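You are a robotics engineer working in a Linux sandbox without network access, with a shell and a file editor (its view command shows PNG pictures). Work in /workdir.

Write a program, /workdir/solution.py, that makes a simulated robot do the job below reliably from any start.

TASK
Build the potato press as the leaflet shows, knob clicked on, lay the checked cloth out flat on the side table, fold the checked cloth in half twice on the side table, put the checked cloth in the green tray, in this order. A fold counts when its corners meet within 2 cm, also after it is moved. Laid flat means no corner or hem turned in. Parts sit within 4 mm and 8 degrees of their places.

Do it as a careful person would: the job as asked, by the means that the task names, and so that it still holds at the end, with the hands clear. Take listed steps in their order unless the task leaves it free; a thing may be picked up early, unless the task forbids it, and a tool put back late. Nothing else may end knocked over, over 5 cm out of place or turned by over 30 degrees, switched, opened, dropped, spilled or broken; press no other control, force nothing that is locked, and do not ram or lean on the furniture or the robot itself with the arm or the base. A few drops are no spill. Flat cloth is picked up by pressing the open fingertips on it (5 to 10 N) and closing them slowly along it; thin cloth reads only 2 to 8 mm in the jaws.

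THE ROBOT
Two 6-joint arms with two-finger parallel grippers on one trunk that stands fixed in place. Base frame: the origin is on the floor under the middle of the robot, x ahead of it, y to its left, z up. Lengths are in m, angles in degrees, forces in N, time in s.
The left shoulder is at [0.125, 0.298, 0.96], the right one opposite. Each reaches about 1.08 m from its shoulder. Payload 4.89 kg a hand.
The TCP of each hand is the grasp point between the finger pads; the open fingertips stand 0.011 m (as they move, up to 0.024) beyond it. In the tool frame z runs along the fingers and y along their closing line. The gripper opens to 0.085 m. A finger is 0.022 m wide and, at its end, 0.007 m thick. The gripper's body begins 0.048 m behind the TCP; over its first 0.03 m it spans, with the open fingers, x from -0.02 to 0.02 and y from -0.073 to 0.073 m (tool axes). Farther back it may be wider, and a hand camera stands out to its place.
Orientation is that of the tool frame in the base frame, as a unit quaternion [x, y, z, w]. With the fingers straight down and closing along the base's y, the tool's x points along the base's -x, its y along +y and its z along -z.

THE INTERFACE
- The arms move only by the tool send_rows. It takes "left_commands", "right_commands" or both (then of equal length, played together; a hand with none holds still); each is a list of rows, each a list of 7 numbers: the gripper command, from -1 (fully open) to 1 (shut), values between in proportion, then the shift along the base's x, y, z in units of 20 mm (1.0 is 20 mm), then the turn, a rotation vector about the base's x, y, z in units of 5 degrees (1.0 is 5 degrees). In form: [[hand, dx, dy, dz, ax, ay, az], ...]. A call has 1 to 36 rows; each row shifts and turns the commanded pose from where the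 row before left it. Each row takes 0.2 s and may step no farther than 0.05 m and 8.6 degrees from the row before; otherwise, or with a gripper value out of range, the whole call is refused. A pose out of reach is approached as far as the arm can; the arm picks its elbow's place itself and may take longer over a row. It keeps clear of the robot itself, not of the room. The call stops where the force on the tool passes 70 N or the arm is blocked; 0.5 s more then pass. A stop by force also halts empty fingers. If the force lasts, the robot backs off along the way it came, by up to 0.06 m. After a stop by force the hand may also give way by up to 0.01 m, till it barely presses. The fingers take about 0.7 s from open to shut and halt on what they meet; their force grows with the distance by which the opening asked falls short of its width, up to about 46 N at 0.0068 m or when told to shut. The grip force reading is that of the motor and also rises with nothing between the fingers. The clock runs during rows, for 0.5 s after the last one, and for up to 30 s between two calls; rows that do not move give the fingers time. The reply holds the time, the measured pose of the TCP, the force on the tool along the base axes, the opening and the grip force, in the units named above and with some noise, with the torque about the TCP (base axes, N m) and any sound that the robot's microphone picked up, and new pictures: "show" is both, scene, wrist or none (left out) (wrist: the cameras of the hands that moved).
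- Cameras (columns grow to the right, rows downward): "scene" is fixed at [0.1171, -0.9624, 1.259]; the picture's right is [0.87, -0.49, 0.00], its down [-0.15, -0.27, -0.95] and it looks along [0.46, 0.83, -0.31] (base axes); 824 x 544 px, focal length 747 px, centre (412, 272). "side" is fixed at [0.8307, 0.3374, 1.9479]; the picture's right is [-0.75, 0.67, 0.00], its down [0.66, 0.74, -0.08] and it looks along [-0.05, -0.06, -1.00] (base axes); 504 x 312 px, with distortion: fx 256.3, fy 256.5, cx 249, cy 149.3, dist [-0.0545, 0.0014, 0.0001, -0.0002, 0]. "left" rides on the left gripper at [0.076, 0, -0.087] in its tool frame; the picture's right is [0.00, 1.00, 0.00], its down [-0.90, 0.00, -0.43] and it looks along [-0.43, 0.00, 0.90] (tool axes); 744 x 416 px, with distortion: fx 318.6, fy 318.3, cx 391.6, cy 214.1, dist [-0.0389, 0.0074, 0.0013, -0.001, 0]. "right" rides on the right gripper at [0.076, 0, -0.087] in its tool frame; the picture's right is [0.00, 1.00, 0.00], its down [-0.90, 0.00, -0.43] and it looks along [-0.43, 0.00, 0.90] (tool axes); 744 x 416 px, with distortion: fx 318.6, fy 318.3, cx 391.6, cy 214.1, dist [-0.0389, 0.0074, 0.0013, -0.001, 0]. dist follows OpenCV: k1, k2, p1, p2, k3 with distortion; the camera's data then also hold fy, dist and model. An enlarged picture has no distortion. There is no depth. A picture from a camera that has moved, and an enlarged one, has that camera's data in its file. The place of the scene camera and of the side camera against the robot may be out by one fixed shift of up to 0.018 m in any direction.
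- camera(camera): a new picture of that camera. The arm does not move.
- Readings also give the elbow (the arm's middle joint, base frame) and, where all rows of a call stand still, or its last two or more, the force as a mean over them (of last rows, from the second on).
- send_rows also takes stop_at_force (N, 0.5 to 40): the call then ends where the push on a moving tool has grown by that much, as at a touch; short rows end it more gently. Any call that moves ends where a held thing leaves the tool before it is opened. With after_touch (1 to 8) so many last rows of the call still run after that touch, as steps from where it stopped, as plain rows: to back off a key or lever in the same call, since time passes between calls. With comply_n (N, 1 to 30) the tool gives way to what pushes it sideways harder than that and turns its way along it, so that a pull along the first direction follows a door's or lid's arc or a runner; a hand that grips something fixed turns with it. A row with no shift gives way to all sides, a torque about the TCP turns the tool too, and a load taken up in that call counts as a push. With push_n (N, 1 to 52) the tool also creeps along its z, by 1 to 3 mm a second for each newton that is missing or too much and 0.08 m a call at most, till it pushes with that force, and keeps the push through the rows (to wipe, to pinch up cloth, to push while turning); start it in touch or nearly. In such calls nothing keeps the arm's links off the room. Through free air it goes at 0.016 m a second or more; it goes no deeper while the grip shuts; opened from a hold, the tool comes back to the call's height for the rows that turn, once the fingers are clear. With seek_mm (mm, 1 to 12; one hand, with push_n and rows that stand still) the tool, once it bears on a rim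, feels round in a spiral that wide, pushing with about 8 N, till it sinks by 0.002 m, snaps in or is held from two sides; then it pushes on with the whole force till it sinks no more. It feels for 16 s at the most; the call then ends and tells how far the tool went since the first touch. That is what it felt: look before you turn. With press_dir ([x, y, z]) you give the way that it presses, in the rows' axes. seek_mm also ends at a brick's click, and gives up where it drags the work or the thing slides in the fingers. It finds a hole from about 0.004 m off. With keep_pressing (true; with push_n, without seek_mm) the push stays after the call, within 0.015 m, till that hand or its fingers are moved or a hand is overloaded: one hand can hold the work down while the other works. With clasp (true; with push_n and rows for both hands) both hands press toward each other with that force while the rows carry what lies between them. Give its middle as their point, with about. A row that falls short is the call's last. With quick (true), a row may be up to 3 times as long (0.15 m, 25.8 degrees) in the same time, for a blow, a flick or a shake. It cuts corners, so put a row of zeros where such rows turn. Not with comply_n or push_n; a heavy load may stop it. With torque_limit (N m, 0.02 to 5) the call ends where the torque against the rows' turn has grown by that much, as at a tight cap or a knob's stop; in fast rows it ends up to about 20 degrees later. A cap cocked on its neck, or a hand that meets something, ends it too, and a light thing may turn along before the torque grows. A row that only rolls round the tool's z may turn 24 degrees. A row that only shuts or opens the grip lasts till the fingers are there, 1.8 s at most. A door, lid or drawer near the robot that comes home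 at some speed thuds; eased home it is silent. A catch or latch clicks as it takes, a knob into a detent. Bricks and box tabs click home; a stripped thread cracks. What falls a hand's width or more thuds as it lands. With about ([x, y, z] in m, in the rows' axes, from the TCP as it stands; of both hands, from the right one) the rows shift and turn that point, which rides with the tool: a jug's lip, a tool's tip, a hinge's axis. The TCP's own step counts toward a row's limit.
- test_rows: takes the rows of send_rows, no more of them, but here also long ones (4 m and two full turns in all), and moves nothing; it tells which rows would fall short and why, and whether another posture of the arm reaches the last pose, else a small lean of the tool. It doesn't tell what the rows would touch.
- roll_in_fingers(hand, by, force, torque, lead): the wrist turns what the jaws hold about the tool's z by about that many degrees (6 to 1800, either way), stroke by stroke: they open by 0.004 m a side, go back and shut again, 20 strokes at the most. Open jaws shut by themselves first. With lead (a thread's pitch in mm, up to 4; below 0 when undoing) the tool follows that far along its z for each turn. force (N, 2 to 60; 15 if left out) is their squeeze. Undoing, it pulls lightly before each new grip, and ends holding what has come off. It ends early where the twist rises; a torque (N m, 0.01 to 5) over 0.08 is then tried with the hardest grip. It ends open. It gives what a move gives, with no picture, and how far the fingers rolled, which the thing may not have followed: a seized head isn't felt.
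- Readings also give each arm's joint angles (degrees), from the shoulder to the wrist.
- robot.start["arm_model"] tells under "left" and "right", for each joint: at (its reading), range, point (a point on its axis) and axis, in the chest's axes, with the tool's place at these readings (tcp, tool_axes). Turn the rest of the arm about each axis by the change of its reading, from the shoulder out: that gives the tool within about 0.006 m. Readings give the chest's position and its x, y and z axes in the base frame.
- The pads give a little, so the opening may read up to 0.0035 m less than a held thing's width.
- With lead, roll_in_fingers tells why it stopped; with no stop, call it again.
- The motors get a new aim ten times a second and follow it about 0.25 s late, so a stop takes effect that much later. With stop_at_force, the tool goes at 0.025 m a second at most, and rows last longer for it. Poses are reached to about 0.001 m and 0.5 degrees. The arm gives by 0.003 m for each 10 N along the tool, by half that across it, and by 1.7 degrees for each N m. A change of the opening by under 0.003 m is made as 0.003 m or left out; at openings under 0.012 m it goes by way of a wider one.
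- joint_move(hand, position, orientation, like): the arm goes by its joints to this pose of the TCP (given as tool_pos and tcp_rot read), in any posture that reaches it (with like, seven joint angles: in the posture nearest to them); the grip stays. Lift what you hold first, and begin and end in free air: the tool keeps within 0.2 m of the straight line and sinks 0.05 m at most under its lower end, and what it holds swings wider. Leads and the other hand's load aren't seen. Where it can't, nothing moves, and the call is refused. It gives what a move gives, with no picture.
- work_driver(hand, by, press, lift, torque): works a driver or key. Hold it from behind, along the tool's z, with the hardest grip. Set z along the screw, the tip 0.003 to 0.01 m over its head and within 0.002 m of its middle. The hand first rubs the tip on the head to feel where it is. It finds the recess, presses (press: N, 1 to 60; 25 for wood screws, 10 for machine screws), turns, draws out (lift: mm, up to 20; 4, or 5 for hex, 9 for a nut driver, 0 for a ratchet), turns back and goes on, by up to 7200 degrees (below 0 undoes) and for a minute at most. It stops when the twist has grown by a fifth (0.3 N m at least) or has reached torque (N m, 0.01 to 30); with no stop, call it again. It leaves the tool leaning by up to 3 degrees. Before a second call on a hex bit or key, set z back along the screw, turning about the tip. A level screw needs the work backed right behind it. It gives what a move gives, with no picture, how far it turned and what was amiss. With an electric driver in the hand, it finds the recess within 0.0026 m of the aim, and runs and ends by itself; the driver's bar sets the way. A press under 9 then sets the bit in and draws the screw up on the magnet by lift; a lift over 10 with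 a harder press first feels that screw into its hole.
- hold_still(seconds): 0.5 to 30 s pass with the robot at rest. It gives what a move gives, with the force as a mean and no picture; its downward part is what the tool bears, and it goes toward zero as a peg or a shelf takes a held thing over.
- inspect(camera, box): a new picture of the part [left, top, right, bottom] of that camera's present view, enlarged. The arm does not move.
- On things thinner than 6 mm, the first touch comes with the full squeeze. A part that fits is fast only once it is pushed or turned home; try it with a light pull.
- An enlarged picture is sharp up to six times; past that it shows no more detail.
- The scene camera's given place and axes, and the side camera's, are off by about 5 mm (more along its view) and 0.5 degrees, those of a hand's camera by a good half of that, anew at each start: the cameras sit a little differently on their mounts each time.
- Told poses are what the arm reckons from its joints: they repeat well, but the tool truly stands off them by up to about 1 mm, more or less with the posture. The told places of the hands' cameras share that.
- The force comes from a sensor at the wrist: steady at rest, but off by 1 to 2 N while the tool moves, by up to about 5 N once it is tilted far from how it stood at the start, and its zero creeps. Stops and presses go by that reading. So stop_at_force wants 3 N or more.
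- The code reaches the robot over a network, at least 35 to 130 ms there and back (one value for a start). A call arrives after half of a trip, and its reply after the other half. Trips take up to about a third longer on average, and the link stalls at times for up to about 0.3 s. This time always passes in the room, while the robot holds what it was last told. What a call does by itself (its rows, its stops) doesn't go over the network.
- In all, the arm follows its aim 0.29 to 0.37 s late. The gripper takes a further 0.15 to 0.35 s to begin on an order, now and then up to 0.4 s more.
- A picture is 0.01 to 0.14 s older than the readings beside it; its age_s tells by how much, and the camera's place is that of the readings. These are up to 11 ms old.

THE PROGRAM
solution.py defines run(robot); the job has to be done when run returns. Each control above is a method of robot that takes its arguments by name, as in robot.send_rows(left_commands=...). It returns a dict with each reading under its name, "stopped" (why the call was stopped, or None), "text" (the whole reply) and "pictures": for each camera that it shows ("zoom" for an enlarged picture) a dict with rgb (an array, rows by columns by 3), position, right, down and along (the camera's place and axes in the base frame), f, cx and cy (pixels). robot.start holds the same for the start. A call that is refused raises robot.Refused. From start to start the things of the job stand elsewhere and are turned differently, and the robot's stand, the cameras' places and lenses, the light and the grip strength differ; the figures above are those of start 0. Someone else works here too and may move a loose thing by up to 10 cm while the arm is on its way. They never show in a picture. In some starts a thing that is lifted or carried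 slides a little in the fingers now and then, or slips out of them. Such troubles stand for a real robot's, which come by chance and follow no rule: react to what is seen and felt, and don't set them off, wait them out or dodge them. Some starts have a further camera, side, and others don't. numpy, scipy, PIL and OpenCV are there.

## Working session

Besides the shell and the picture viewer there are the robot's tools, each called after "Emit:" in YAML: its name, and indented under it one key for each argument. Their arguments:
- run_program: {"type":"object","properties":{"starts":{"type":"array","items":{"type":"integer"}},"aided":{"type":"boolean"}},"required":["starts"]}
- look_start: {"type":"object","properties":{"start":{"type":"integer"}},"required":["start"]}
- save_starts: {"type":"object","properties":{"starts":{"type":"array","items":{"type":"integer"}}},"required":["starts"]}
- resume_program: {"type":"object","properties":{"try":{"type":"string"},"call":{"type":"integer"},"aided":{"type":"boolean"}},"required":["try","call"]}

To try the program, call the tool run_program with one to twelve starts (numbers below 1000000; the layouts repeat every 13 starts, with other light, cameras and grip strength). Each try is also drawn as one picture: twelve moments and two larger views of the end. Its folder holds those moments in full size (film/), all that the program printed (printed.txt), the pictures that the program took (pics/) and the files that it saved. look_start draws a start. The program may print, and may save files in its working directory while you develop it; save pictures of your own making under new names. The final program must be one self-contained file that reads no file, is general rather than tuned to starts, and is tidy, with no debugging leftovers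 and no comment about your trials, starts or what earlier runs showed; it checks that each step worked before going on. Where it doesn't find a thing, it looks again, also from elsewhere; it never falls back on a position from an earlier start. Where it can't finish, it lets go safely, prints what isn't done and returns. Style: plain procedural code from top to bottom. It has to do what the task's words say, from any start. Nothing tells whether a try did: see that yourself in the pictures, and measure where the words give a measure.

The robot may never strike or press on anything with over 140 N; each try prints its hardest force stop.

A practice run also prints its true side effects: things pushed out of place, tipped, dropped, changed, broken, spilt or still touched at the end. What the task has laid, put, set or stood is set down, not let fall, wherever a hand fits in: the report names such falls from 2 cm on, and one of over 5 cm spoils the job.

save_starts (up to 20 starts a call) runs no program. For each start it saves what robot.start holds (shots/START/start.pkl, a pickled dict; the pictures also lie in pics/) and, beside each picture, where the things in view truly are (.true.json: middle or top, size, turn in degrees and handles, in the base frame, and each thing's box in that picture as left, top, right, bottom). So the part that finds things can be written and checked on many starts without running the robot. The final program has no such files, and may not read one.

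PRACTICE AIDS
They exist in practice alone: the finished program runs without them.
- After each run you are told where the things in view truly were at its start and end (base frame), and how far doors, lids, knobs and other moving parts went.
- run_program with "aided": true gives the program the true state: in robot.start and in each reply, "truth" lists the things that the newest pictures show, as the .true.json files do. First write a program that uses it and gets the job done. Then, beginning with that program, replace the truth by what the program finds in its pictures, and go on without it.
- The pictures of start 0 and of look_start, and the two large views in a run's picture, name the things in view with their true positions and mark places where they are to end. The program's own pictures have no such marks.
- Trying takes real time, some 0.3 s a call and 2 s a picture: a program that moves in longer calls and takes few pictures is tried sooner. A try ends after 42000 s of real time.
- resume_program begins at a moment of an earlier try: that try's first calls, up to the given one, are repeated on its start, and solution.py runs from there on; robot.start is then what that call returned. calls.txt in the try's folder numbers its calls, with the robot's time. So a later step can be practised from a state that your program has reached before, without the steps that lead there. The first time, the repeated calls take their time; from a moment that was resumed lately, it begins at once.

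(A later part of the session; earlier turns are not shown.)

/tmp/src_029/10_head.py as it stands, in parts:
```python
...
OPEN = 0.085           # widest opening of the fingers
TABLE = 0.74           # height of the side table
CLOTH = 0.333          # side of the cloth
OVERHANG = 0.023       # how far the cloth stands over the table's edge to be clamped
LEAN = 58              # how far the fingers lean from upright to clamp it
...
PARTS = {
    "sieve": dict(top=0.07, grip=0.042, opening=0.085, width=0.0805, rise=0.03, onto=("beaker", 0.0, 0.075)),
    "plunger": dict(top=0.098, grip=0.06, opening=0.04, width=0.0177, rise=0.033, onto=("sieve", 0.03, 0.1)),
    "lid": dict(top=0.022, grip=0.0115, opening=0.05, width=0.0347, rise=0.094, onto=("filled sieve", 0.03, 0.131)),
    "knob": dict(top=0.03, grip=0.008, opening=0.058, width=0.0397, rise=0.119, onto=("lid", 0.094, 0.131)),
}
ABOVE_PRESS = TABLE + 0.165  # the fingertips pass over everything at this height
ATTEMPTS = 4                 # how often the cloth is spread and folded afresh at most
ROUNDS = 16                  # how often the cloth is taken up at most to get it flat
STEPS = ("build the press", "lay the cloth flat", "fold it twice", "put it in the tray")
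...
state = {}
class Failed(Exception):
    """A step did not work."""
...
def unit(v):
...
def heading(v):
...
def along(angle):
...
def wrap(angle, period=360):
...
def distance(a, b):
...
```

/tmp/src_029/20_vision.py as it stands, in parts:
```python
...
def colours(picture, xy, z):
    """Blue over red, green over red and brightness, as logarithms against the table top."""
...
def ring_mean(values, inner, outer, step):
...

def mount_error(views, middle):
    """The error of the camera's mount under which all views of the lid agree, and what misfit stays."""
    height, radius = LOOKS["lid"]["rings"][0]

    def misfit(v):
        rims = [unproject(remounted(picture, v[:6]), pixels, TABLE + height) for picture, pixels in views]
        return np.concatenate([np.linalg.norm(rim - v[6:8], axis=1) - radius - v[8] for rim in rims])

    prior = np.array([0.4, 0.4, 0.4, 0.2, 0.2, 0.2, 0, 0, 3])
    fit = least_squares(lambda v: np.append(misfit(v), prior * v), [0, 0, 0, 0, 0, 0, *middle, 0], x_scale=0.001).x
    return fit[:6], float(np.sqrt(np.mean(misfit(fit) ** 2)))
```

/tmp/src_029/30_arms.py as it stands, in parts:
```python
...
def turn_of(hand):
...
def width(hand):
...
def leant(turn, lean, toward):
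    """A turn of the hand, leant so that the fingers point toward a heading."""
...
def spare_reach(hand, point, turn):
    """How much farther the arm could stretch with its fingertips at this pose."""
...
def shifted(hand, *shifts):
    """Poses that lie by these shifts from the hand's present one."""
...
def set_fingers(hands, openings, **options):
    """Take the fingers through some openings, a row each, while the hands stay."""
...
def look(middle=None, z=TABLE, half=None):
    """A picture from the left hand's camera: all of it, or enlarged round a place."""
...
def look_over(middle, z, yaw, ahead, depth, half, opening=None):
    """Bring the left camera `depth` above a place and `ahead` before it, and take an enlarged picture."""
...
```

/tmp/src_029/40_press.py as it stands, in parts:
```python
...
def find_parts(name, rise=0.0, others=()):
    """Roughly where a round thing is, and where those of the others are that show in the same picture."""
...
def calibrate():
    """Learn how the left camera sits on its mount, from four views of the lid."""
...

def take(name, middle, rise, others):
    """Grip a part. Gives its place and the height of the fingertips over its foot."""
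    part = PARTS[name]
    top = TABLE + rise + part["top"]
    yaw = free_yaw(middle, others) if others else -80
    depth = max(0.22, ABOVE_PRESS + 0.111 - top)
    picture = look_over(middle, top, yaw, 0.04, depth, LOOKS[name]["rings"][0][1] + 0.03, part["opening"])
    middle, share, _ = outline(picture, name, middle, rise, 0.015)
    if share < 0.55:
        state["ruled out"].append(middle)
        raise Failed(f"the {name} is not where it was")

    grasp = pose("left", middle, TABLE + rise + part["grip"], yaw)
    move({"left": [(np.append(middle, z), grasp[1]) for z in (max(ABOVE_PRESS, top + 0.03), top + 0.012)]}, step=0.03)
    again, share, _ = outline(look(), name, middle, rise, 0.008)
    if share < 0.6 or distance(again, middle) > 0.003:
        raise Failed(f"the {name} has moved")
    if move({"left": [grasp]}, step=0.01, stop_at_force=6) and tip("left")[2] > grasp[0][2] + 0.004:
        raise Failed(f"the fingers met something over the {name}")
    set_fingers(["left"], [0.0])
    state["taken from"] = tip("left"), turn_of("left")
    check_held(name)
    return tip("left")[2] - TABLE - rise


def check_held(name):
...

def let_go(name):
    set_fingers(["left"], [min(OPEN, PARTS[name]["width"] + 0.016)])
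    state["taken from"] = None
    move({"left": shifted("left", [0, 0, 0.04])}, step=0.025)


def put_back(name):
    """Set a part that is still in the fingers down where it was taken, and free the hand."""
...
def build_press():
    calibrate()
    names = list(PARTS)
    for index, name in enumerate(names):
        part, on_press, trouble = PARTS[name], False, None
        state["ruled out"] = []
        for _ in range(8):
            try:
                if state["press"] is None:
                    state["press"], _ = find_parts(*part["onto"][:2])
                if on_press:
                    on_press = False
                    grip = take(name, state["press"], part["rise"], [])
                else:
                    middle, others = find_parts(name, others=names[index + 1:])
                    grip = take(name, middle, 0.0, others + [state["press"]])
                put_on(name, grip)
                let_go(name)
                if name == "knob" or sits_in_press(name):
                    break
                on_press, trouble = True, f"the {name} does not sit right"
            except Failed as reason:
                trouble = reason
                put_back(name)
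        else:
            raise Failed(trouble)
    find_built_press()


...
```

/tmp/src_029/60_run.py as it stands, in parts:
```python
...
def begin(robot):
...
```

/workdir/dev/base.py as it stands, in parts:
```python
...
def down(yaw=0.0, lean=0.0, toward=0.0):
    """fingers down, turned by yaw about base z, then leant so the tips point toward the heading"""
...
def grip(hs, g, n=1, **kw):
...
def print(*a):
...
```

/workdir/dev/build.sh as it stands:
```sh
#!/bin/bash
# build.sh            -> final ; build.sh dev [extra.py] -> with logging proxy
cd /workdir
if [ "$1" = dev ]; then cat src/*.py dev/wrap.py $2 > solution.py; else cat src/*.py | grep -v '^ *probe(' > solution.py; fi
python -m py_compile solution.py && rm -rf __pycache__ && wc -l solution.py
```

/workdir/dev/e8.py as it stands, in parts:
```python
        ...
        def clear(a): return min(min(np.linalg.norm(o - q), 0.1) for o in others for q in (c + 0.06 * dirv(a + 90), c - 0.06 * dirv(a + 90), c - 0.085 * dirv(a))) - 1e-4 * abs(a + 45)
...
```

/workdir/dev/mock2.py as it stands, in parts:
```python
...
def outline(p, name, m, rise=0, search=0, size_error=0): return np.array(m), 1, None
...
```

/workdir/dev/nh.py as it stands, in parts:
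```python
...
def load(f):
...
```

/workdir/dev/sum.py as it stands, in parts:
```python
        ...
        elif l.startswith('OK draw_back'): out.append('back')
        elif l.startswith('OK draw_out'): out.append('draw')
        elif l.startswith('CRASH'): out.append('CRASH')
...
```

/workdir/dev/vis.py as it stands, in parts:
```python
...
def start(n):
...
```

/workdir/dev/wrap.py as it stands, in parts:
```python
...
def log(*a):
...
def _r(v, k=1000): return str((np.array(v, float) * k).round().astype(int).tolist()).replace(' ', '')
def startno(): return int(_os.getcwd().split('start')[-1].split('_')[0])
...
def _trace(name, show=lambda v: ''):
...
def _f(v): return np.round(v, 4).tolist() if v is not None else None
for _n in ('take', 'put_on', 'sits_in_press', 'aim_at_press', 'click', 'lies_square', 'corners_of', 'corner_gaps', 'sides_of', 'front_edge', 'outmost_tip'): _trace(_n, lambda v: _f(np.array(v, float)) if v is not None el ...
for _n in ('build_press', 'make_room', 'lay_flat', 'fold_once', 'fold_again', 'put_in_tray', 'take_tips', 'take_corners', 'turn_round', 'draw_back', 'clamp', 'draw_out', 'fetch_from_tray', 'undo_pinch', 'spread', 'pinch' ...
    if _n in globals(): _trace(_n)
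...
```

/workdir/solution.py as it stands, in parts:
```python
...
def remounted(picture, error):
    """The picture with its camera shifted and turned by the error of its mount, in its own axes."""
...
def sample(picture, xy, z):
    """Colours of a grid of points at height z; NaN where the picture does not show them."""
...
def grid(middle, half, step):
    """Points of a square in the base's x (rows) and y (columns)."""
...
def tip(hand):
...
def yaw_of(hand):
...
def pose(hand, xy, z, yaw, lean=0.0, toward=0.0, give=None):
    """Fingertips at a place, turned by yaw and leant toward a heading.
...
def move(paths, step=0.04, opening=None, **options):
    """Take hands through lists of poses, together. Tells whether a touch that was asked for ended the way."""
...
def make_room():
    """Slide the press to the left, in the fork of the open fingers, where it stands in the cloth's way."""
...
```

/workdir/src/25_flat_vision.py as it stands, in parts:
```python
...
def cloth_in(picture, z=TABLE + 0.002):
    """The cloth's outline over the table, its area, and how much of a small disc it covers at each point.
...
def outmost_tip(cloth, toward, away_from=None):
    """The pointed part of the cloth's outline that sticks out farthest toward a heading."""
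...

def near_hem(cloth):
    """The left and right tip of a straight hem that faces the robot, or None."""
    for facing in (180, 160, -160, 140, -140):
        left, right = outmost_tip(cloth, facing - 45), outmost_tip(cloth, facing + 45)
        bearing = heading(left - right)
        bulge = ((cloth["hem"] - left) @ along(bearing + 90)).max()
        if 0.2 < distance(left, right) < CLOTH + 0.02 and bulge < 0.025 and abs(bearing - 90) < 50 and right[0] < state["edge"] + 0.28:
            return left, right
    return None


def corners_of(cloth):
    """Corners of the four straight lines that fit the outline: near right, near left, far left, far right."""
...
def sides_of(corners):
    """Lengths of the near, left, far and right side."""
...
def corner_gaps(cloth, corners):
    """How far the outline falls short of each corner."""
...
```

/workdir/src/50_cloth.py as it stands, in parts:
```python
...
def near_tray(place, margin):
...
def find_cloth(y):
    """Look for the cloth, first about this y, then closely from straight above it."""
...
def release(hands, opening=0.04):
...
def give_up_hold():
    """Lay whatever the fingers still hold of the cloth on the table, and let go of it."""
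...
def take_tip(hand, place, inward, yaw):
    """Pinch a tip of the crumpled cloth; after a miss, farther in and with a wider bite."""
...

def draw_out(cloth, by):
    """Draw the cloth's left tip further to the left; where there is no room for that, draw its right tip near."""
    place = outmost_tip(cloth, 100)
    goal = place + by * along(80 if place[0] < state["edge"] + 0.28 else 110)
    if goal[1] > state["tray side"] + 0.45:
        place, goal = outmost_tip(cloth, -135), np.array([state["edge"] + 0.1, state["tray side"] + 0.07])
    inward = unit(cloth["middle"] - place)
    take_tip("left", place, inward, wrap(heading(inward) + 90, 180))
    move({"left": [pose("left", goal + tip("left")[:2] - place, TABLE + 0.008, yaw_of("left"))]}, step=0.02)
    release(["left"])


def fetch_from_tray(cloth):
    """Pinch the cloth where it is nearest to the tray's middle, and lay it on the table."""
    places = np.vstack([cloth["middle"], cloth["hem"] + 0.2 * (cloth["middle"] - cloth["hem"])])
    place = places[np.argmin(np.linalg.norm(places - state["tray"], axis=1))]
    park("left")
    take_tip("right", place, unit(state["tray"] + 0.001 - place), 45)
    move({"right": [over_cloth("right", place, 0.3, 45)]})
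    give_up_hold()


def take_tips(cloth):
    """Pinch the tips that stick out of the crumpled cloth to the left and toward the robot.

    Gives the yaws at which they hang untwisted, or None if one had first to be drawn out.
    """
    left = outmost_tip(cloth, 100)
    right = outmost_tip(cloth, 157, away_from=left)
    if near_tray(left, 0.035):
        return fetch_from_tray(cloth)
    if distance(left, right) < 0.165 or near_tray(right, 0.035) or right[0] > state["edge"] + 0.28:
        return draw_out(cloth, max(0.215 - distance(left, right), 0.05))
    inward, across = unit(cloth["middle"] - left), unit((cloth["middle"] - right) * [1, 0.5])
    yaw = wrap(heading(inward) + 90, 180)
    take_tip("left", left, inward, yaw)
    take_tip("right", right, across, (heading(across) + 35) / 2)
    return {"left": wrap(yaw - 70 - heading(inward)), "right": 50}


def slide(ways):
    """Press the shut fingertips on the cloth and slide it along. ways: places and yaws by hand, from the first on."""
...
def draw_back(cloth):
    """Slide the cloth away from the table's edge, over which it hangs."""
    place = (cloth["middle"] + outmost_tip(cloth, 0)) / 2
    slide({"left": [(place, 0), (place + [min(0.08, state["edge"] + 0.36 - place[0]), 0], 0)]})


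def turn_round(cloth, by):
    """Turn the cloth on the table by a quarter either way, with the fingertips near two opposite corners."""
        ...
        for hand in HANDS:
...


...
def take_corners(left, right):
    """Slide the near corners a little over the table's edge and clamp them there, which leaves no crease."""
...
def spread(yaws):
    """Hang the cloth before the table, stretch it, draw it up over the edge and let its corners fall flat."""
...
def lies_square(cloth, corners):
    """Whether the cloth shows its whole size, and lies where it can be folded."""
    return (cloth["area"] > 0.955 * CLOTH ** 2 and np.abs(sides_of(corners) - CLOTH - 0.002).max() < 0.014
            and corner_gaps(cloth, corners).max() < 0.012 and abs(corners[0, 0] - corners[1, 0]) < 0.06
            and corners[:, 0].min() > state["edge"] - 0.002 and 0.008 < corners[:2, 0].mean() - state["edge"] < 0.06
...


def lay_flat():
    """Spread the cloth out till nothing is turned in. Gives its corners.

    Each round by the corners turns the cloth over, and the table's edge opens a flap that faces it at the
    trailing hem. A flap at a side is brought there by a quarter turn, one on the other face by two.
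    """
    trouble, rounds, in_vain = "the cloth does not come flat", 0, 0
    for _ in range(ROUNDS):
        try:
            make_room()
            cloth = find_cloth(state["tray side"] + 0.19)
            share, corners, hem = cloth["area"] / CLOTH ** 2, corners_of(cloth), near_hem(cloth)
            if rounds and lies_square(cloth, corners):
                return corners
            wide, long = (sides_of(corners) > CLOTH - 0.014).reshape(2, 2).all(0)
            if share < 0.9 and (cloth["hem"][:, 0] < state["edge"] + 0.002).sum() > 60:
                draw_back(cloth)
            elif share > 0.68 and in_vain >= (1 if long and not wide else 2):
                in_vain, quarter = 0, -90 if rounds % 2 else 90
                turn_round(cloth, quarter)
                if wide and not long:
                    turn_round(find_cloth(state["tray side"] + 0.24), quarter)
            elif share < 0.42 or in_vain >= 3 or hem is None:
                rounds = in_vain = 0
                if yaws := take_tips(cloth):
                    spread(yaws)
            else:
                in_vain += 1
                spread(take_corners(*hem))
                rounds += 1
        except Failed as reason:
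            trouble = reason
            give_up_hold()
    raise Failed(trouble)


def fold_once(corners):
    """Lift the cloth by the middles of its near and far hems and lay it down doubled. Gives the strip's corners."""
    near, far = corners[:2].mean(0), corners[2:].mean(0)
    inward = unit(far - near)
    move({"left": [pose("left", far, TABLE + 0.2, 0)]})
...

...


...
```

View /workdir/m.png

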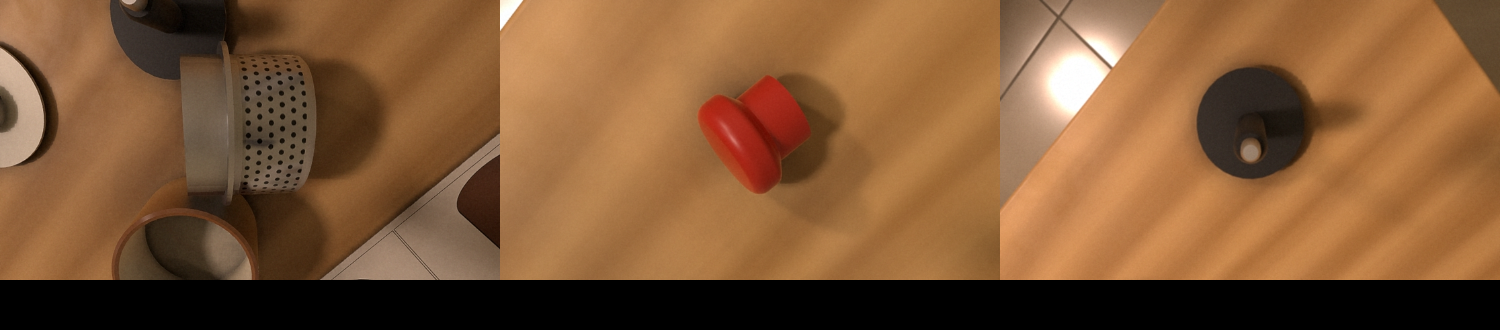

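```bash
cd /workdir && cp -r src /tmp/src_030 && python - <<'E'
s=open('src/25_flat_vision.py').read()
old='''            return left, right
    return None
'''
new='''            return [on_hem(cloth, corner, along(bearing + 90)) for corner in (left, right)]
    return None
'''
assert old in s; s=s.replace(old,new)
old='''def near_hem(cloth):'''
new='''def on_hem(cloth, corner, outward):
    """A corner, shifted out to the line of the hem beside it, which it falls short of if it is turned up."""
    beside = cloth["hem"][np.linalg.norm(cloth["hem"] - corner, axis=1) < 0.045]
    return corner + max(((beside - corner) @ outward).max() - 0.002, 0) * outward


def near_hem(cloth):'''
s=s.replace(old,new)
open('src/25_flat_vision.py','w').write(s)

s=open('src/50_cloth.py').read()
a=s.index('def draw_out('); b=s.index('def fetch_from_tray')
s=s[:a]+'''def draw(cloth, place, goal):
    """Pinch a tip of the cloth and draw it along the table."""
    inward = unit(cloth["middle"] - place)
    take_tip("left", place, inward, wrap(heading(inward) + 90, 180))
    move({"left": [pose("left", goal + tip("left")[:2] - place, TABLE + 0.008, yaw_of("left"))]}, step=0.02)
    release(["left"])


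def draw_near(cloth):
    """Draw the cloth's right tip toward the robot."""
    draw(cloth, outmost_tip(cloth, -135), np.array([state["edge"] + 0.1, state["tray side"] + 0.07]))


'''+s[b:]
old=s[s.index('    if distance(left, right) < 0.165 or near_tray'):s.index('    inward, across = unit(')]
new='''    if left[0] > state["edge"] + 0.35 and left[1] > state["tray side"] + 0.35:
        return draw_near(cloth)
    if distance(left, right) < 0.165 or near_tray(right, 0.035) or right[0] > state["edge"] + 0.28:
        goal = left + max(0.215 - distance(left, right), 0.05) * along(80 if left[0] < state["edge"] + 0.28 else 110)
        return draw(cloth, left, goal) if goal[1] < state["tray side"] + 0.45 else draw_near(cloth)
'''
s=s.replace(old,new)
s=s.replace("Gives the yaws at which they hang untwisted, or None if one had first to be drawn out.","Gives the yaws at which they hang untwisted, or None if the cloth had first to be drawn to a better place.")
old=s[s.index('    place = (cloth["middle"] + outmost_tip(cloth, 0)) / 2'):s.index('def turn_round')]
new='''    middle, hem = cloth["middle"], cloth["hem"]
    place = middle + [0.7 * (hem[np.abs(hem[:, 1] - middle[1]) < 0.01, 0].max() - middle[0]), 0]
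    by = 0.035 + np.clip(CLOTH - np.ptp(hem[:, 0]), 0, 0.05)
    slide({"left": [(place, 0), (place + [min(by, state["edge"] + 0.37 - place[0]), 0], 0)]})


'''
s=s.replace(old,new)
a=s.index('def lay_flat('); b=s.index('def fold_once')
s=s[:a]+'''def lay_flat():
    """Spread the cloth out till nothing is turned in. Gives its corners.

    Each round by the near corners turns the cloth over, and drags a flap or an ear at the far hem open.
    One that lies elsewhere is first brought there by turning the cloth on the table.
    """
    trouble, rounds, in_vain, misses = "the cloth does not come flat", 0, 0, 0
    for _ in range(ROUNDS):
        try:
            make_room()
            cloth = find_cloth(state["tray side"] + 0.19)
            share, corners, hem = cloth["area"] / CLOTH ** 2, corners_of(cloth), near_hem(cloth)
            if rounds and lies_square(cloth, corners):
                return corners
            wide, long = (sides_of(corners) > CLOTH - 0.014).reshape(2, 2).all(0)
            right_ear, left_ear = corner_gaps(cloth, corners)[:2] > EAR
            if misses % 3 == 2:
                draw_near(cloth)
            elif (cloth["hem"][:, 0] < state["edge"] + 0.002).sum() > 60:
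                draw_back(cloth)
            elif in_vain and wide and long and (right_ear or left_ear):
                in_vain = 0
                turn_round(cloth, 90 if right_ear else -90)
            elif share > 0.68 and in_vain >= (1 if long and not wide else 3):
                in_vain, quarter = 0, -90 if rounds % 2 else 90
                turn_round(cloth, quarter)
                if wide and not long:
                    turn_round(find_cloth(state["tray side"] + 0.24), quarter)
            elif share < 0.42 or in_vain >= 3 or hem is None:
                rounds = in_vain = 0
                if yaws := take_tips(cloth):
                    spread(yaws)
            else:
                in_vain += 1
                spread(take_corners(*hem))
                rounds += 1
            misses = 0
        except Failed as reason:
            trouble, misses = reason, misses + 1
            give_up_hold()
    raise Failed(trouble)


'''+s[b:]
s=s.replace("corner_gaps(cloth, corners).max() < 0.012","corner_gaps(cloth, corners).max() < EAR")
open('src/50_cloth.py','w').write(s)
s=open('src/10_head.py').read()
s=s.replace("OVERHANG = 0.023 ","EAR = 0.012            # a corner is turned up if the outline falls short of it by more\nOVERHANG = 0.023 ").replace("ROUNDS = 16 ","ROUNDS = 20 ")
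open('src/10_head.py','w').write(s)
E
sed -i "s/'draw_out', /'draw', 'draw_near', 'stand_up', /" dev/wrap.py; sed -i "s/OK draw_out/OK draw /" dev/sum.py
dev/build.sh; cat > /tmp/t4.py <<'E'
import sys,glob,pickle,numpy as np
sys.path.insert(0,'/workdir')
import solution as S
oh=S.on_hem; sh=[]
def w(c,k,o):
    r=oh(c,k,o); sh.append(int(round(1e3*np.linalg.norm(r-k)))); return r
S.on_hem=w
for d in sorted(glob.glob('runs/029_start*')):
    out=[]
    for f in sorted(glob.glob(d+'/p*findcloth-layflatZ.pkl')):
        p=pickle.load(open(f,'rb'))
        S.state['edge']=p['edge']; q=S.remounted(p,p['mount']); c=S.cloth_in(q); sh.clear(); h=S.near_hem(c)
        out.append('%.2f%s%s'%(c['area']/S.CLOTH**2,sh if h else '', ' OVER%d'%n if (n:=(c['hem'][:,0]<p['edge']+.002).sum())>0 else ''))
    print(d[-3:],' '.join(out))
E
python /tmp/t4.py; python -c "
import pickle;s=pickle.load(open(sorted(__import__('glob').glob('/workdir/shots/*/start.pkl'))[0],'rb'))
print([(round(j['at']),j['range']) for j in s['arm_model']['left']['joints']] if isinstance(s['arm_model']['left'],dict) else s['arm_model']['left'])"
```

```text
1179 solution.py
131 0.34 0.87[1, 2] 1.03[6, 0]
132 0.29[1, 9] 0.84[4, 4] 1.03[3, 0]
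133 0.31 0.89[1, 2] 1.03[1, 3]
134 0.31[9, 20] 0.57[0, 2] 0.75[1, 7] 0.75[2, 0] 0.66[8, 1] 1.03[1, 1]
135 0.28[0, 0] 0.87[2, 2] 1.03[2, 1]
136 0.26 0.33[0, 0] 0.70[3, 3] 0.88[0, 0] 0.88[0, 0] 0.86[9, 2] 1.03[0, 0]
137 0.21 0.25[0, 0] 0.73[1, 4] 1.02[0, 0]
138 0.31 0.98[0, 2] 1.03[1, 1]
139 0.31 0.65[2, 4] 0.80[3, 12] 0.80[4, 0] 0.79[11, 3] 0.93[1, 0] 0.91[1, 1] 0.92[0, 0] 0.85[0, 0] OVER340 1.01[3, 3] OVER140 1.03[0, 2]
140 0.34 0.90[2, 1] 1.03[3, 0]
141 0.30 0.40[5, 2] 0.83[3, 5] 1.03[3, 1]
142 0.20 0.22[5, 0] 0.24 0.25 0.46[4, 2] 1.01[11, 2] 0.89[0, 2] 0.90[0, 0] 0.91[2, 0] 0.91[1, 0] 1.02[0, 2]Traceback (most recent call last):
  File "<string>", line 3, in <module>
    print([(round(j['at']),j['range']) for j in s['arm_model']['left']['joints']] if isinstance(s['arm_model']['left'],dict) else s['arm_model']['left'])
                                                ~~~~~~~~~~~~~~~~~~~~~~^^^^^^^^^^
KeyError: 'joints'
```

```bash
cd /workdir && python - <<'E'
s=open('src/25_flat_vision.py').read()
old=s[s.index('    beside = cloth["hem"][np.linalg.norm(cloth["hem"] - corner'):s.index('def near_hem')]
new='''    beside = cloth["hem"][np.linalg.norm(cloth["hem"] - corner, axis=1) < 0.045]
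    short = ((beside - corner) @ outward).max()
    return corner + (short - 0.002) * outward if short > 0.008 else corner


'''
s=s.replace(old,new); open('src/25_flat_vision.py','w').write(s)
import pickle,glob
s=pickle.load(open(sorted(glob.glob('/workdir/shots/*/start.pkl'))[0],'rb'))
print(str(s['arm_model']['left'])[:1200])
E
python - <<'E'
import sys,json,glob,cv2,pickle,numpy as np
sys.path.insert(0,'/workdir'); sys.path.insert(0,'/workdir/dev')
import solution as S
def load(f):
    j=json.load(open(f[:-4]+'.json')); p=dict(j,rgb=cv2.imread(f)[...,::-1].copy())
    return {q:(np.array(v) if isinstance(v,list) else v) for q,v in p.items()}
ims=[]
def add(p,m,z,half):
    xy=S.grid(m,half,half/200); im=np.nan_to_num(S.sample(p,xy,z)).astype(np.uint8)[::-1,::-1,::-1].copy()
    for k in range(0,400,int(round(0.01/(half/200)))): cv2.line(im,(k,0),(k,6),(0,255,255)); cv2.line(im,(0,k),(6,k),(0,255,255))
    ims.append(im)
add(load('/workdir/runs/030_start149/pics/036_zoom.png'),np.array([0.94,0.585]),0.783,0.08)
p=pickle.load(open('/workdir/runs/017_start88/p033_take-buildpressZ.pkl','rb')); add(S.remounted(p,p['mount']),np.array([.85,.53]),0.783,0.08)
p=pickle.load(open('/workdir/runs/018_start91/p051_take-buildpressZ.pkl','rb')); add(S.remounted(p,p['mount']),np.array([.69,.477]),0.757,0.04)
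cv2.imwrite('/workdir/m.png',cv2.resize(np.hstack(ims),None,fx=1.25,fy=1.25))
E
```

```text
{'at': [-27.86, -4.92, 0.0, 100.21, 95.22, 89.97, -27.87], 'range': [[-170.0, 170.0], [-95.0, 112.0], [0.0, 0.0], [2.0, 164.0], [-66.0, 273.0], [-170.0, 170.0], [-175.0, 175.0]], 'point': [[0.06, 0.42, 0.0], [0.1245, 0.298, 0.0], [0.1245, 0.298, 0.0], [0.0311, 0.3968, 0.4234], [0.3761, 0.5792, 0.3872], [0.4355, 0.4669, 0.3872], [0.5238, 0.5136, 0.2871]], 'axis': [[0.0, 0.0, -1.0], [-0.4674, 0.8841, 0.0], [0.0, 0.0, 0.0], [-0.4674, 0.8841, 0.0], [0.4674, -0.8841, 0.0], [0.8841, 0.4674, -0.0014], [0.001, 0.0012, 1.0]], 'slides': [False, False, False, False, False, False, False], 'tcp': [0.5237, 0.5134, 0.1451], 'tool_axes': [[-1.0, 0.0001, 0.001], [0.0001, 1.0, -0.0012], [-0.001, -0.0012, -1.0]]}
```

View /workdir/m.png

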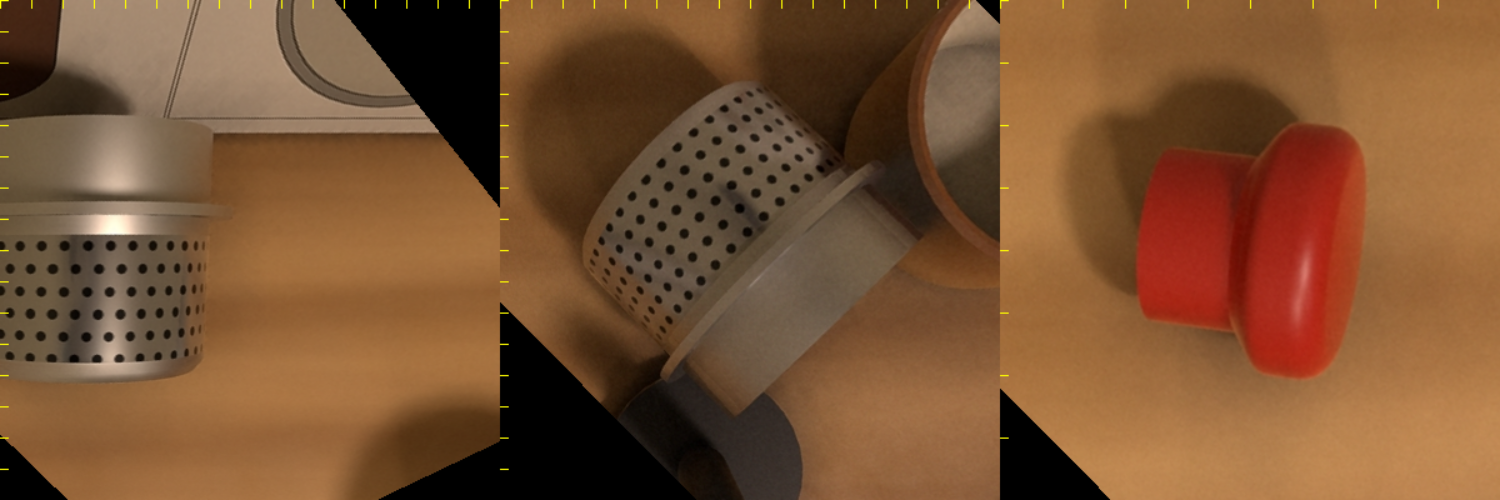

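```bash
cd /workdir && python - <<'E'
s=open('src/10_head.py').read()
old='ABOVE_PRESS = TABLE + 0.165'
new='''
# The parts that can fall on their side. axis, grip: heights of the axis and of the fingertips there; foot: how
# far the foot lies from the grip; blocks: (from, to, half width, weight) of the shape seen, along the axis from the grip.
ON_SIDE = {
    "sieve": dict(axis=0.042, grip=0.022, foot=0.019, blocks=((-0.017, 0.017, 0.038, 1.5), (0.017, 0.052, 0.041, 0.5)), least=0.6),
    "knob": dict(axis=0.018, grip=0.008, foot=0.023, blocks=((-0.025, -0.008, 0.0135, 1), (-0.008, 0.009, 0.0195, 1)), least=0.85),
}
ABOVE_PRESS = TABLE + 0.165'''
s=s.replace(old,new); open('src/10_head.py','w').write(s)
s=open('src/20_vision.py').read()
old='def mount_error('
new='''def on_its_side(picture, name, near):
    """Where to grip a part that lies on its side, the heading of its top, and how much it looks so (0 to 1)."""
    side, step = ON_SIDE[name], 0.0005
    half = np.abs(np.array(side["blocks"])[:, :3]).max() + 0.008
    xy, offsets = grid(near, half + 0.035, step), grid((0, 0), half, step)
    seen = np.nan_to_num(colours(picture, xy, TABLE + side["axis"]))
    if name == "knob":
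        marks = seen[..., 1] < -0.4
    else:
        holes = cv2.morphologyEx(seen[..., 2], cv2.MORPH_BLACKHAT, np.ones((9, 9), np.uint8)) > 0.4
        marks = np.minimum(10 * ring_mean(holes, 0, 0.005, step), 1) + 0.5 * (seen[..., 0] > 0.2)
    fits = []
    for top in range(0, 360, 4):
        up, aside = offsets @ along(top), np.abs(offsets @ along(top + 90))
        shape = sum(weight * (low < up) * (up <= high) * (aside < wide) for low, high, wide, weight in side["blocks"])
        scores = cv2.matchTemplate(marks.astype(np.float32), shape.astype(np.float32), cv2.TM_CCOEFF_NORMED)
        fits.append((xy[np.unravel_index(np.argmax(scores), scores.shape)] + half, top, float(scores.max())))
    return max(fits, key=lambda fit: fit[2])


def mount_error('''
s=s.replace(old,new); open('src/20_vision.py','w').write(s)
E
dev/build.sh; cat > /tmp/t5.py <<'E'
import sys,json,glob,cv2,pickle,time,numpy as np
sys.path.insert(0,'/workdir')
import solution as S
def load(f):
    j=json.load(open(f[:-4]+'.json')); p=dict(j,rgb=cv2.imread(f)[...,::-1].copy())
    return {q:(np.array(v) if isinstance(v,list) else v) for q,v in p.items()}
def pk(f):
    p=pickle.load(open(f,'rb')); return S.remounted(p,p['mount'])
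def show(tag,p,name,near):
    t=time.time(); m,top,sc=S.on_its_side(p,name,np.array(near)); print(tag,np.round(m,4),top,round(sc,2),'%.1fs'%(time.time()-t))
for k in ('036','058','080','106'): show('149 '+k,load(f'runs/030_start149/pics/{k}_zoom.png'),'sieve',(0.94,0.635))
for f in sorted(glob.glob('runs/017_start88/p*take*Z.pkl')): show(f[5:25],pk(f),'sieve',(.85,.53))
for f in sorted(glob.glob('runs/018_start91/p*take*Z.pkl'))[3:]: show(f[5:25],pk(f),'knob',(.69,.477))
for name in ('sieve','knob'):
    sc=[]
    for f in sorted(glob.glob('runs/029*/p*take*Z.pkl')):
        p=pk(f)
        for t in p['truth']:
            if t['name']=='press '+name and abs(t['centre'][2]-(.775 if name=='sieve' else .755))<.004 and np.linalg.norm(np.array(t['centre'][:2])-p['position'][:2])<.06:
                for d in ((0,0),(.04,0),(0,-.05)): sc.append(round(S.on_its_side(p,name,np.array(t['centre'][:2])+d)[2],2))
    print('upright',name,sorted(sc)[-8:],len(sc))
E
python /tmp/t5.py
```

```text
1207 solution.py
149 036 [0.9185 0.64  ] 0 0.85 0.5s
149 058 [0.918 0.64 ] 0 0.85 0.4s
149 080 [0.918 0.64 ] 0 0.85 0.4s
149 106 [0.9195 0.64  ] 0 0.85 0.4s
017_start88/p009_tak [0.815 0.532] 172 0.52 0.4s
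017_start88/p012_tak [0.8675 0.547 ] 228 0.86 0.4s
017_start88/p019_tak [0.868 0.547] 228 0.86 0.4s
017_start88/p026_tak [0.868 0.547] 228 0.87 0.4s
017_start88/p033_tak [0.868 0.547] 228 0.86 0.4s
018_start91/p022_tak [0.655 0.442] 0 0.0 0.2s
018_start91/p027_tak [0.655 0.442] 0 0.0 0.2s
018_start91/p030_tak [0.6895 0.4695] 264 0.95 0.2s
018_start91/p037_tak [0.69  0.469] 264 0.95 0.2s
018_start91/p044_tak [0.6895 0.469 ] 264 0.95 0.2s
018_start91/p051_tak [0.69   0.4695] 264 0.95 0.2s
upright sieve [0.79, 0.79, 0.79, 0.79, 0.79, 0.79, 0.79, 0.8] 42
upright knob [0.83, 0.83, 0.83, 0.84, 0.84, 0.84, 0.84, 0.84] 36
```

```bash
cd /workdir && python - <<'E'
s=open('src/10_head.py').read()
a=s.index('# The parts that can fall'); b=s.index('ABOVE_PRESS = TABLE')
s=s[:a]+'''# The parts that can fall on their side. axis, grip: heights of the axis and of the fingertips then; blocks: the
# shape from above, as (from, to, half width, weight) along the axis from the grip; least: the likeness it must have.
ON_SIDE = {
    "sieve": dict(axis=0.042, grip=0.022, blocks=((-0.017, 0.017, 0.038, 1.5), (0.017, 0.052, 0.041, 0.5)), least=0.65),
    "knob": dict(axis=0.018, grip=0.008, blocks=((-0.025, -0.008, 0.0135, 1), (-0.008, 0.009, 0.0195, 1)), least=0.85),
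}
'''+s[b:]
open('src/10_head.py','w').write(s)
s=open('src/40_press.py').read()
old='def take(name, middle, rise, others):'
new='''def free_place(others):
    """The place on the table that has the most room round it and, for a leant hand, to its right."""
    def room(place):
        return min(distance(place - [0, behind], other) for behind in (0, 0.05, 0.1, 0.15, 0.2) for other in others)

    return max(grid((0.77, 0.61), 0.11, 0.02).reshape(-1, 2), key=room)


def grip_at(name, point, turn, slack):
    """Lower the open fingers round a part and shut them."""
    if move({"left": [(point, turn)]}, step=0.01, stop_at_force=6) and tip("left")[2] > point[2] + 0.004:
        raise Failed(f"the fingers met something over the {name}")
    set_fingers(["left"], [0.0])
    state["taken from"] = tip("left"), turn_of("left")
    check_held(name, slack)


def stand_up(name, middle, others):
    """If a part lies here on its side, grip it across its axis, tilt it up and set it down. Tells whether it lay."""
    side, opening = ON_SIDE[name], PARTS[name]["opening"]
    for _ in range(2):
        picture = look_over(middle, TABLE + side["axis"], -80, 0.04, 0.26, 0.075, opening)
        middle, top, score = on_its_side(picture, name, middle)
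        if score < side["least"] or outline(picture, name, middle, search=0.025)[1] > 0.55:
            return False
    yaw = np.clip(wrap(top - 200) + 20, -142, 176)  # the camera is over the part's top, as far as the wrist turns
    point, turn = pose("left", middle, TABLE + side["grip"], yaw)
    way_in = [pose("left", middle, ABOVE_PRESS, 20), (np.append(middle, ABOVE_PRESS), turn), (point + [0, 0, 0.075], turn)]
    move({"left": way_in})
    grip_at(name, point, turn, 0.01)

    place, turned = free_place(others), Rotation.from_euler("z", -90 - yaw, degrees=True) * turn
    tilted, way_out = leant(turned, 55, 90), [(np.append(place, ABOVE_PRESS), turned)]
    move({"left": way_in[::-1] + way_out + [(np.append(place, z), tilted) for z in (ABOVE_PRESS, TABLE + 0.045)]}, step=0.03)
    move({"left": [(np.append(place, TABLE + 0.01), tilted)]}, step=0.005, stop_at_force=4)
    set_fingers(["left"], [opening])
    state["taken from"] = None
    move({"left": shifted("left", [0, -0.055, 0.005], [0, -0.06, 0.15]) + way_out}, step=0.02)
    return True


def take(name, middle, rise, others):'''
s=s.replace(old,new)
old=s[s.index('    middle, share, _ = outline(picture, name, middle, rise, 0.015)\n    if share < 0.55:'):s.index('    grasp = pose("left", middle, TABLE + rise')]
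new='''    place, share, _ = outline(picture, name, middle, rise, 0.015)
    if share < 0.55:
        if rise or name not in ON_SIDE or not stand_up(name, middle, others):
            state["ruled out"].append(middle)
        raise Failed(f"the {name} does not stand where it was seen")

'''
s=s.replace(old,new)
old=s[s.index('    grasp = pose("left", middle, TABLE + rise'):s.index('def let_go')]
new='''    point, turn = pose("left", place, TABLE + rise + part["grip"], yaw)
    move({"left": [(np.append(place, z), turn) for z in (max(ABOVE_PRESS, top + 0.03), top + 0.012)]}, step=0.03)
    again, share, _ = outline(look(), name, place, rise, 0.008)
    if share < 0.6 or distance(again, place) > 0.003:
        raise Failed(f"the {name} has moved")
    grip_at(name, point, turn)
    return tip("left")[2] - TABLE - rise


'''
s=s.replace(old,new)
s=s.replace('def grip_at(name, point, turn, slack):','''def check_held(name, slack=0.004):
    if abs(width("left") - PARTS[name]["width"]) > slack:
        raise Failed(f"the {name} is not in the fingers")


def grip_at(name, point, turn, slack=0.004):''')
s=s.replace('"""Grip a part. Gives its place and the height of the fingertips over its foot."""','"""Grip a part. Gives the height of the fingertips over its foot."""')
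s=s.replace('        for _ in range(8):\n','        for _ in range(10):\n')
open('src/40_press.py','w').write(s)
E
dev/build.sh; cat > /tmp/t6.py <<'E'
import sys,json,glob,cv2,pickle,time,numpy as np
exec(open('/tmp/t5.py').read().split("for k in ('036'")[0])
def chk(p,name,near):
    m,top,sc=S.on_its_side(p,name,np.array(near)); return round(sc,2),round(S.outline(p,name,m,search=0.025)[1],2)
print([chk(load(f'runs/030_start149/pics/{k}_zoom.png'),'sieve',(0.94,0.635)) for k in ('036','106')],chk(pk('runs/017_start88/p033_take-buildpressZ.pkl'),'sieve',(.85,.53)),chk(pk('runs/018_start91/p051_take-buildpressZ.pkl'),'knob',(.69,.477)))
for name in ('sieve','knob'):
    sc=[]
    for f in sorted(glob.glob('runs/029*/p*take*Z.pkl')):
        p=pk(f)
        for t in p['truth']:
            if t['name']=='press '+name and abs(t['centre'][2]-(.775 if name=='sieve' else .755))<.004 and np.linalg.norm(np.array(t['centre'][:2])-p['position'][:2])<.06:
                for d in ((0,0),(.05,0)): sc.append(chk(p,name,np.array(t['centre'][:2])+d))
    print('upright',name,sc)
for f in sorted(glob.glob('runs/029*/p007*.pkl')):
    T={t['name']:np.array(t['centre'][:2]) for t in pickle.load(open(f,'rb'))['truth'] if 'centre' in t}
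    o=[v for k,v in T.items() if k.startswith('press') and 'sieve' not in k]
    pl=S.free_place(o); print(f[14:17],len(o),np.round(pl,2),'room %.3f'%min(S.distance(pl-[0,b],x) for b in (0,.05,.1,.15,.2) for x in o),'reach %.3f'%S.spare_reach('left',np.append(pl,.76),S.pose('left',(.7,.5),.76,-90,55,90)[1]),'cloth',np.round(T.get('checked cloth',[0,0]),2))
E
python /tmp/t6.py
```

```text
1245 solution.py
[(0.85, 0.0), (0.85, 0.0)] (0.86, 0.0) (0.95, 0.0)
upright sieve [(0.78, 1.0), (0.68, 1.0), (0.79, 0.94), (0.7, 0.96), (0.77, 1.0), (0.64, 1.0), (0.78, 1.0), (0.69, 1.0), (0.78, 1.0), (0.68, 1.0), (0.8, 1.0), (0.68, 1.0), (0.79, 1.0), (0.68, 1.0), (0.77, 1.0), (0.72, 1.0), (0.71, 0.96), (0.62, 0.97), (0.78, 1.0), (0.66, 1.0), (0.79, 1.0), (0.68, 1.0), (0.77, 1.0), (0.63, 1.0), (0.79, 1.0), (0.67, 1.0), (0.79, 1.0), (0.72, 1.0)]
upright knob [(0.83, 1.0), (0.58, 1.0), (0.84, 1.0), (0.6, 1.0), (0.83, 1.0), (0.59, 1.0), (0.83, 1.0), (0.6, 1.0), (0.83, 1.0), (0.6, 1.0), (0.84, 1.0), (0.61, 1.0), (0.83, 1.0), (0.66, 1.0), (0.83, 1.0), (0.6, 1.0), (0.84, 1.0), (0.62, 1.0), (0.83, 1.0), (0.63, 1.0), (0.84, 1.0), (0.58, 1.0), (0.84, 1.0), (0.6, 1.0)]
131 3 [0.66 0.5 ] room 0.192 reach 0.313 cloth [0.9  0.21]
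132 3 [0.86 0.68] room 0.127 reach 0.117 cloth [0.92 0.19]
133 3 [0.66 0.54] room 0.154 reach 0.319 cloth [0.89 0.21]
134 3 [0.86 0.54] room 0.097 reach 0.119 cloth [0.82 0.18]
135 3 [0.86 0.7 ] room 0.127 reach 0.115 cloth [0.86 0.15]
136 3 [0.66 0.62] room 0.089 reach 0.322 cloth [0.83 0.22]
137 3 [0.76 0.54] room 0.106 reach 0.219 cloth [0.85 0.15]
138 3 [0.66 0.5 ] room 0.130 reach 0.313 cloth [0.86 0.17]
139 3 [0.66 0.5 ] room 0.120 reach 0.313 cloth [0.83 0.14]
140 3 [0.66 0.5 ] room 0.124 reach 0.313 cloth [0.91 0.17]
141 3 [0.86 0.7 ] room 0.136 reach 0.115 cloth [0.87 0.14]
142 3 [0.78 0.5 ] room 0.097 reach 0.194 cloth [0.82 0.14]
```

```bash
cd /workdir && sed -i 's/grid((0.77, 0.61), 0.11, 0.02)/grid((0.78, 0.61), 0.11, 0.02)/' src/40_press.py && cat > dev/x_tip.py <<'E'


def _lay(name, top):
    state['ruled out'] = []
    press, _ = find_parts('beaker')
    middle, others = find_parts(name, others=[n for n in PARTS if n != name])
    take(name, middle, 0.0, others + [press])
    home = tip('left')[:2]
    place = free_place(others + [press]); up = pose('left', place, ABOVE_PRESS + 0.04, -90)[1]
    tilted = leant(up, 56, 90)
    move({'left': shifted('left', [0, 0, 0.15]) + [(np.append(place, ABOVE_PRESS + 0.04), up), (np.append(place, ABOVE_PRESS + 0.04), tilted), (np.append(place, TABLE + (0.075 if name == 'sieve' else 0.04)), tilted)]})
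    move({'left': [(np.append(place, TABLE + 0.011), tilted)]}, step=0.005, stop_at_force=4)
    set_fingers(['left'], [OPEN]); state['taken from'] = None
    move({'left': shifted('left', [0, -0.055, 0.03], [0, -0.06, 0.15]) + [(np.append(place, ABOVE_PRESS), up)]}, step=0.02)
    middle = place
    for _ in range(2):
        middle, was, score = on_its_side(look_over(middle, TABLE + ON_SIDE[name]['axis'], -80, 0.04, 0.26, 0.075, PARTS[name]['opening']), name, middle)
    log('LAID', name, _r(middle), was, round(score, 2))
    if score < 0.8 or abs(wrap(was - 270)) > 45: return
    point, turn = pose('left', middle, TABLE + ON_SIDE[name]['grip'], was - 360)
    move({'left': [(np.append(middle, ABOVE_PRESS), turn), (point + [0, 0, 0.075], turn)]})
    grip_at(name, point, turn, 0.01)
    z = tip('left')[2]
    move({'left': [(np.append(middle, ABOVE_PRESS), turn), pose('left', home, ABOVE_PRESS, 20), pose('left', home, ABOVE_PRESS, top), pose('left', home, z + 0.015, top)]})
    move({'left': [pose('left', home, z - 0.003, top)]}, step=0.005, stop_at_force=4)
    set_fingers(['left'], [PARTS[name]['opening']]); state['taken from'] = None
    move({'left': [pose('left', home, z + 0.08, top), pose('left', home, ABOVE_PRESS, top), pose('left', home, ABOVE_PRESS, 20)]}, step=0.03)
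    log('TURNED', name, top)


def experiment(robot):
    begin(robot)
    calibrate()
    globals()['calibrate'] = lambda: None
    k = startno() % 12
    tops = [-135, -105, -70, -40, -10, 10, 25, 50, 85, 115, 145, 170]
    for name, top in (('sieve', tops[k]), ('knob', tops[(k * 5 + 3) % 12])):
        try: _lay(name, top)
        except Failed as e: log('LAYFAIL', name, e); put_back(name)
    log('BUILD')
    try: build_press()
    except Failed as e: print(e)
_trace('on_its_side', lambda v: (_f(v[0]), v[1], round(v[2], 2)))
E
dev/build.sh dev dev/x_tip.py; cp -r src /tmp/src_031
```

```text
1378 solution.py
```

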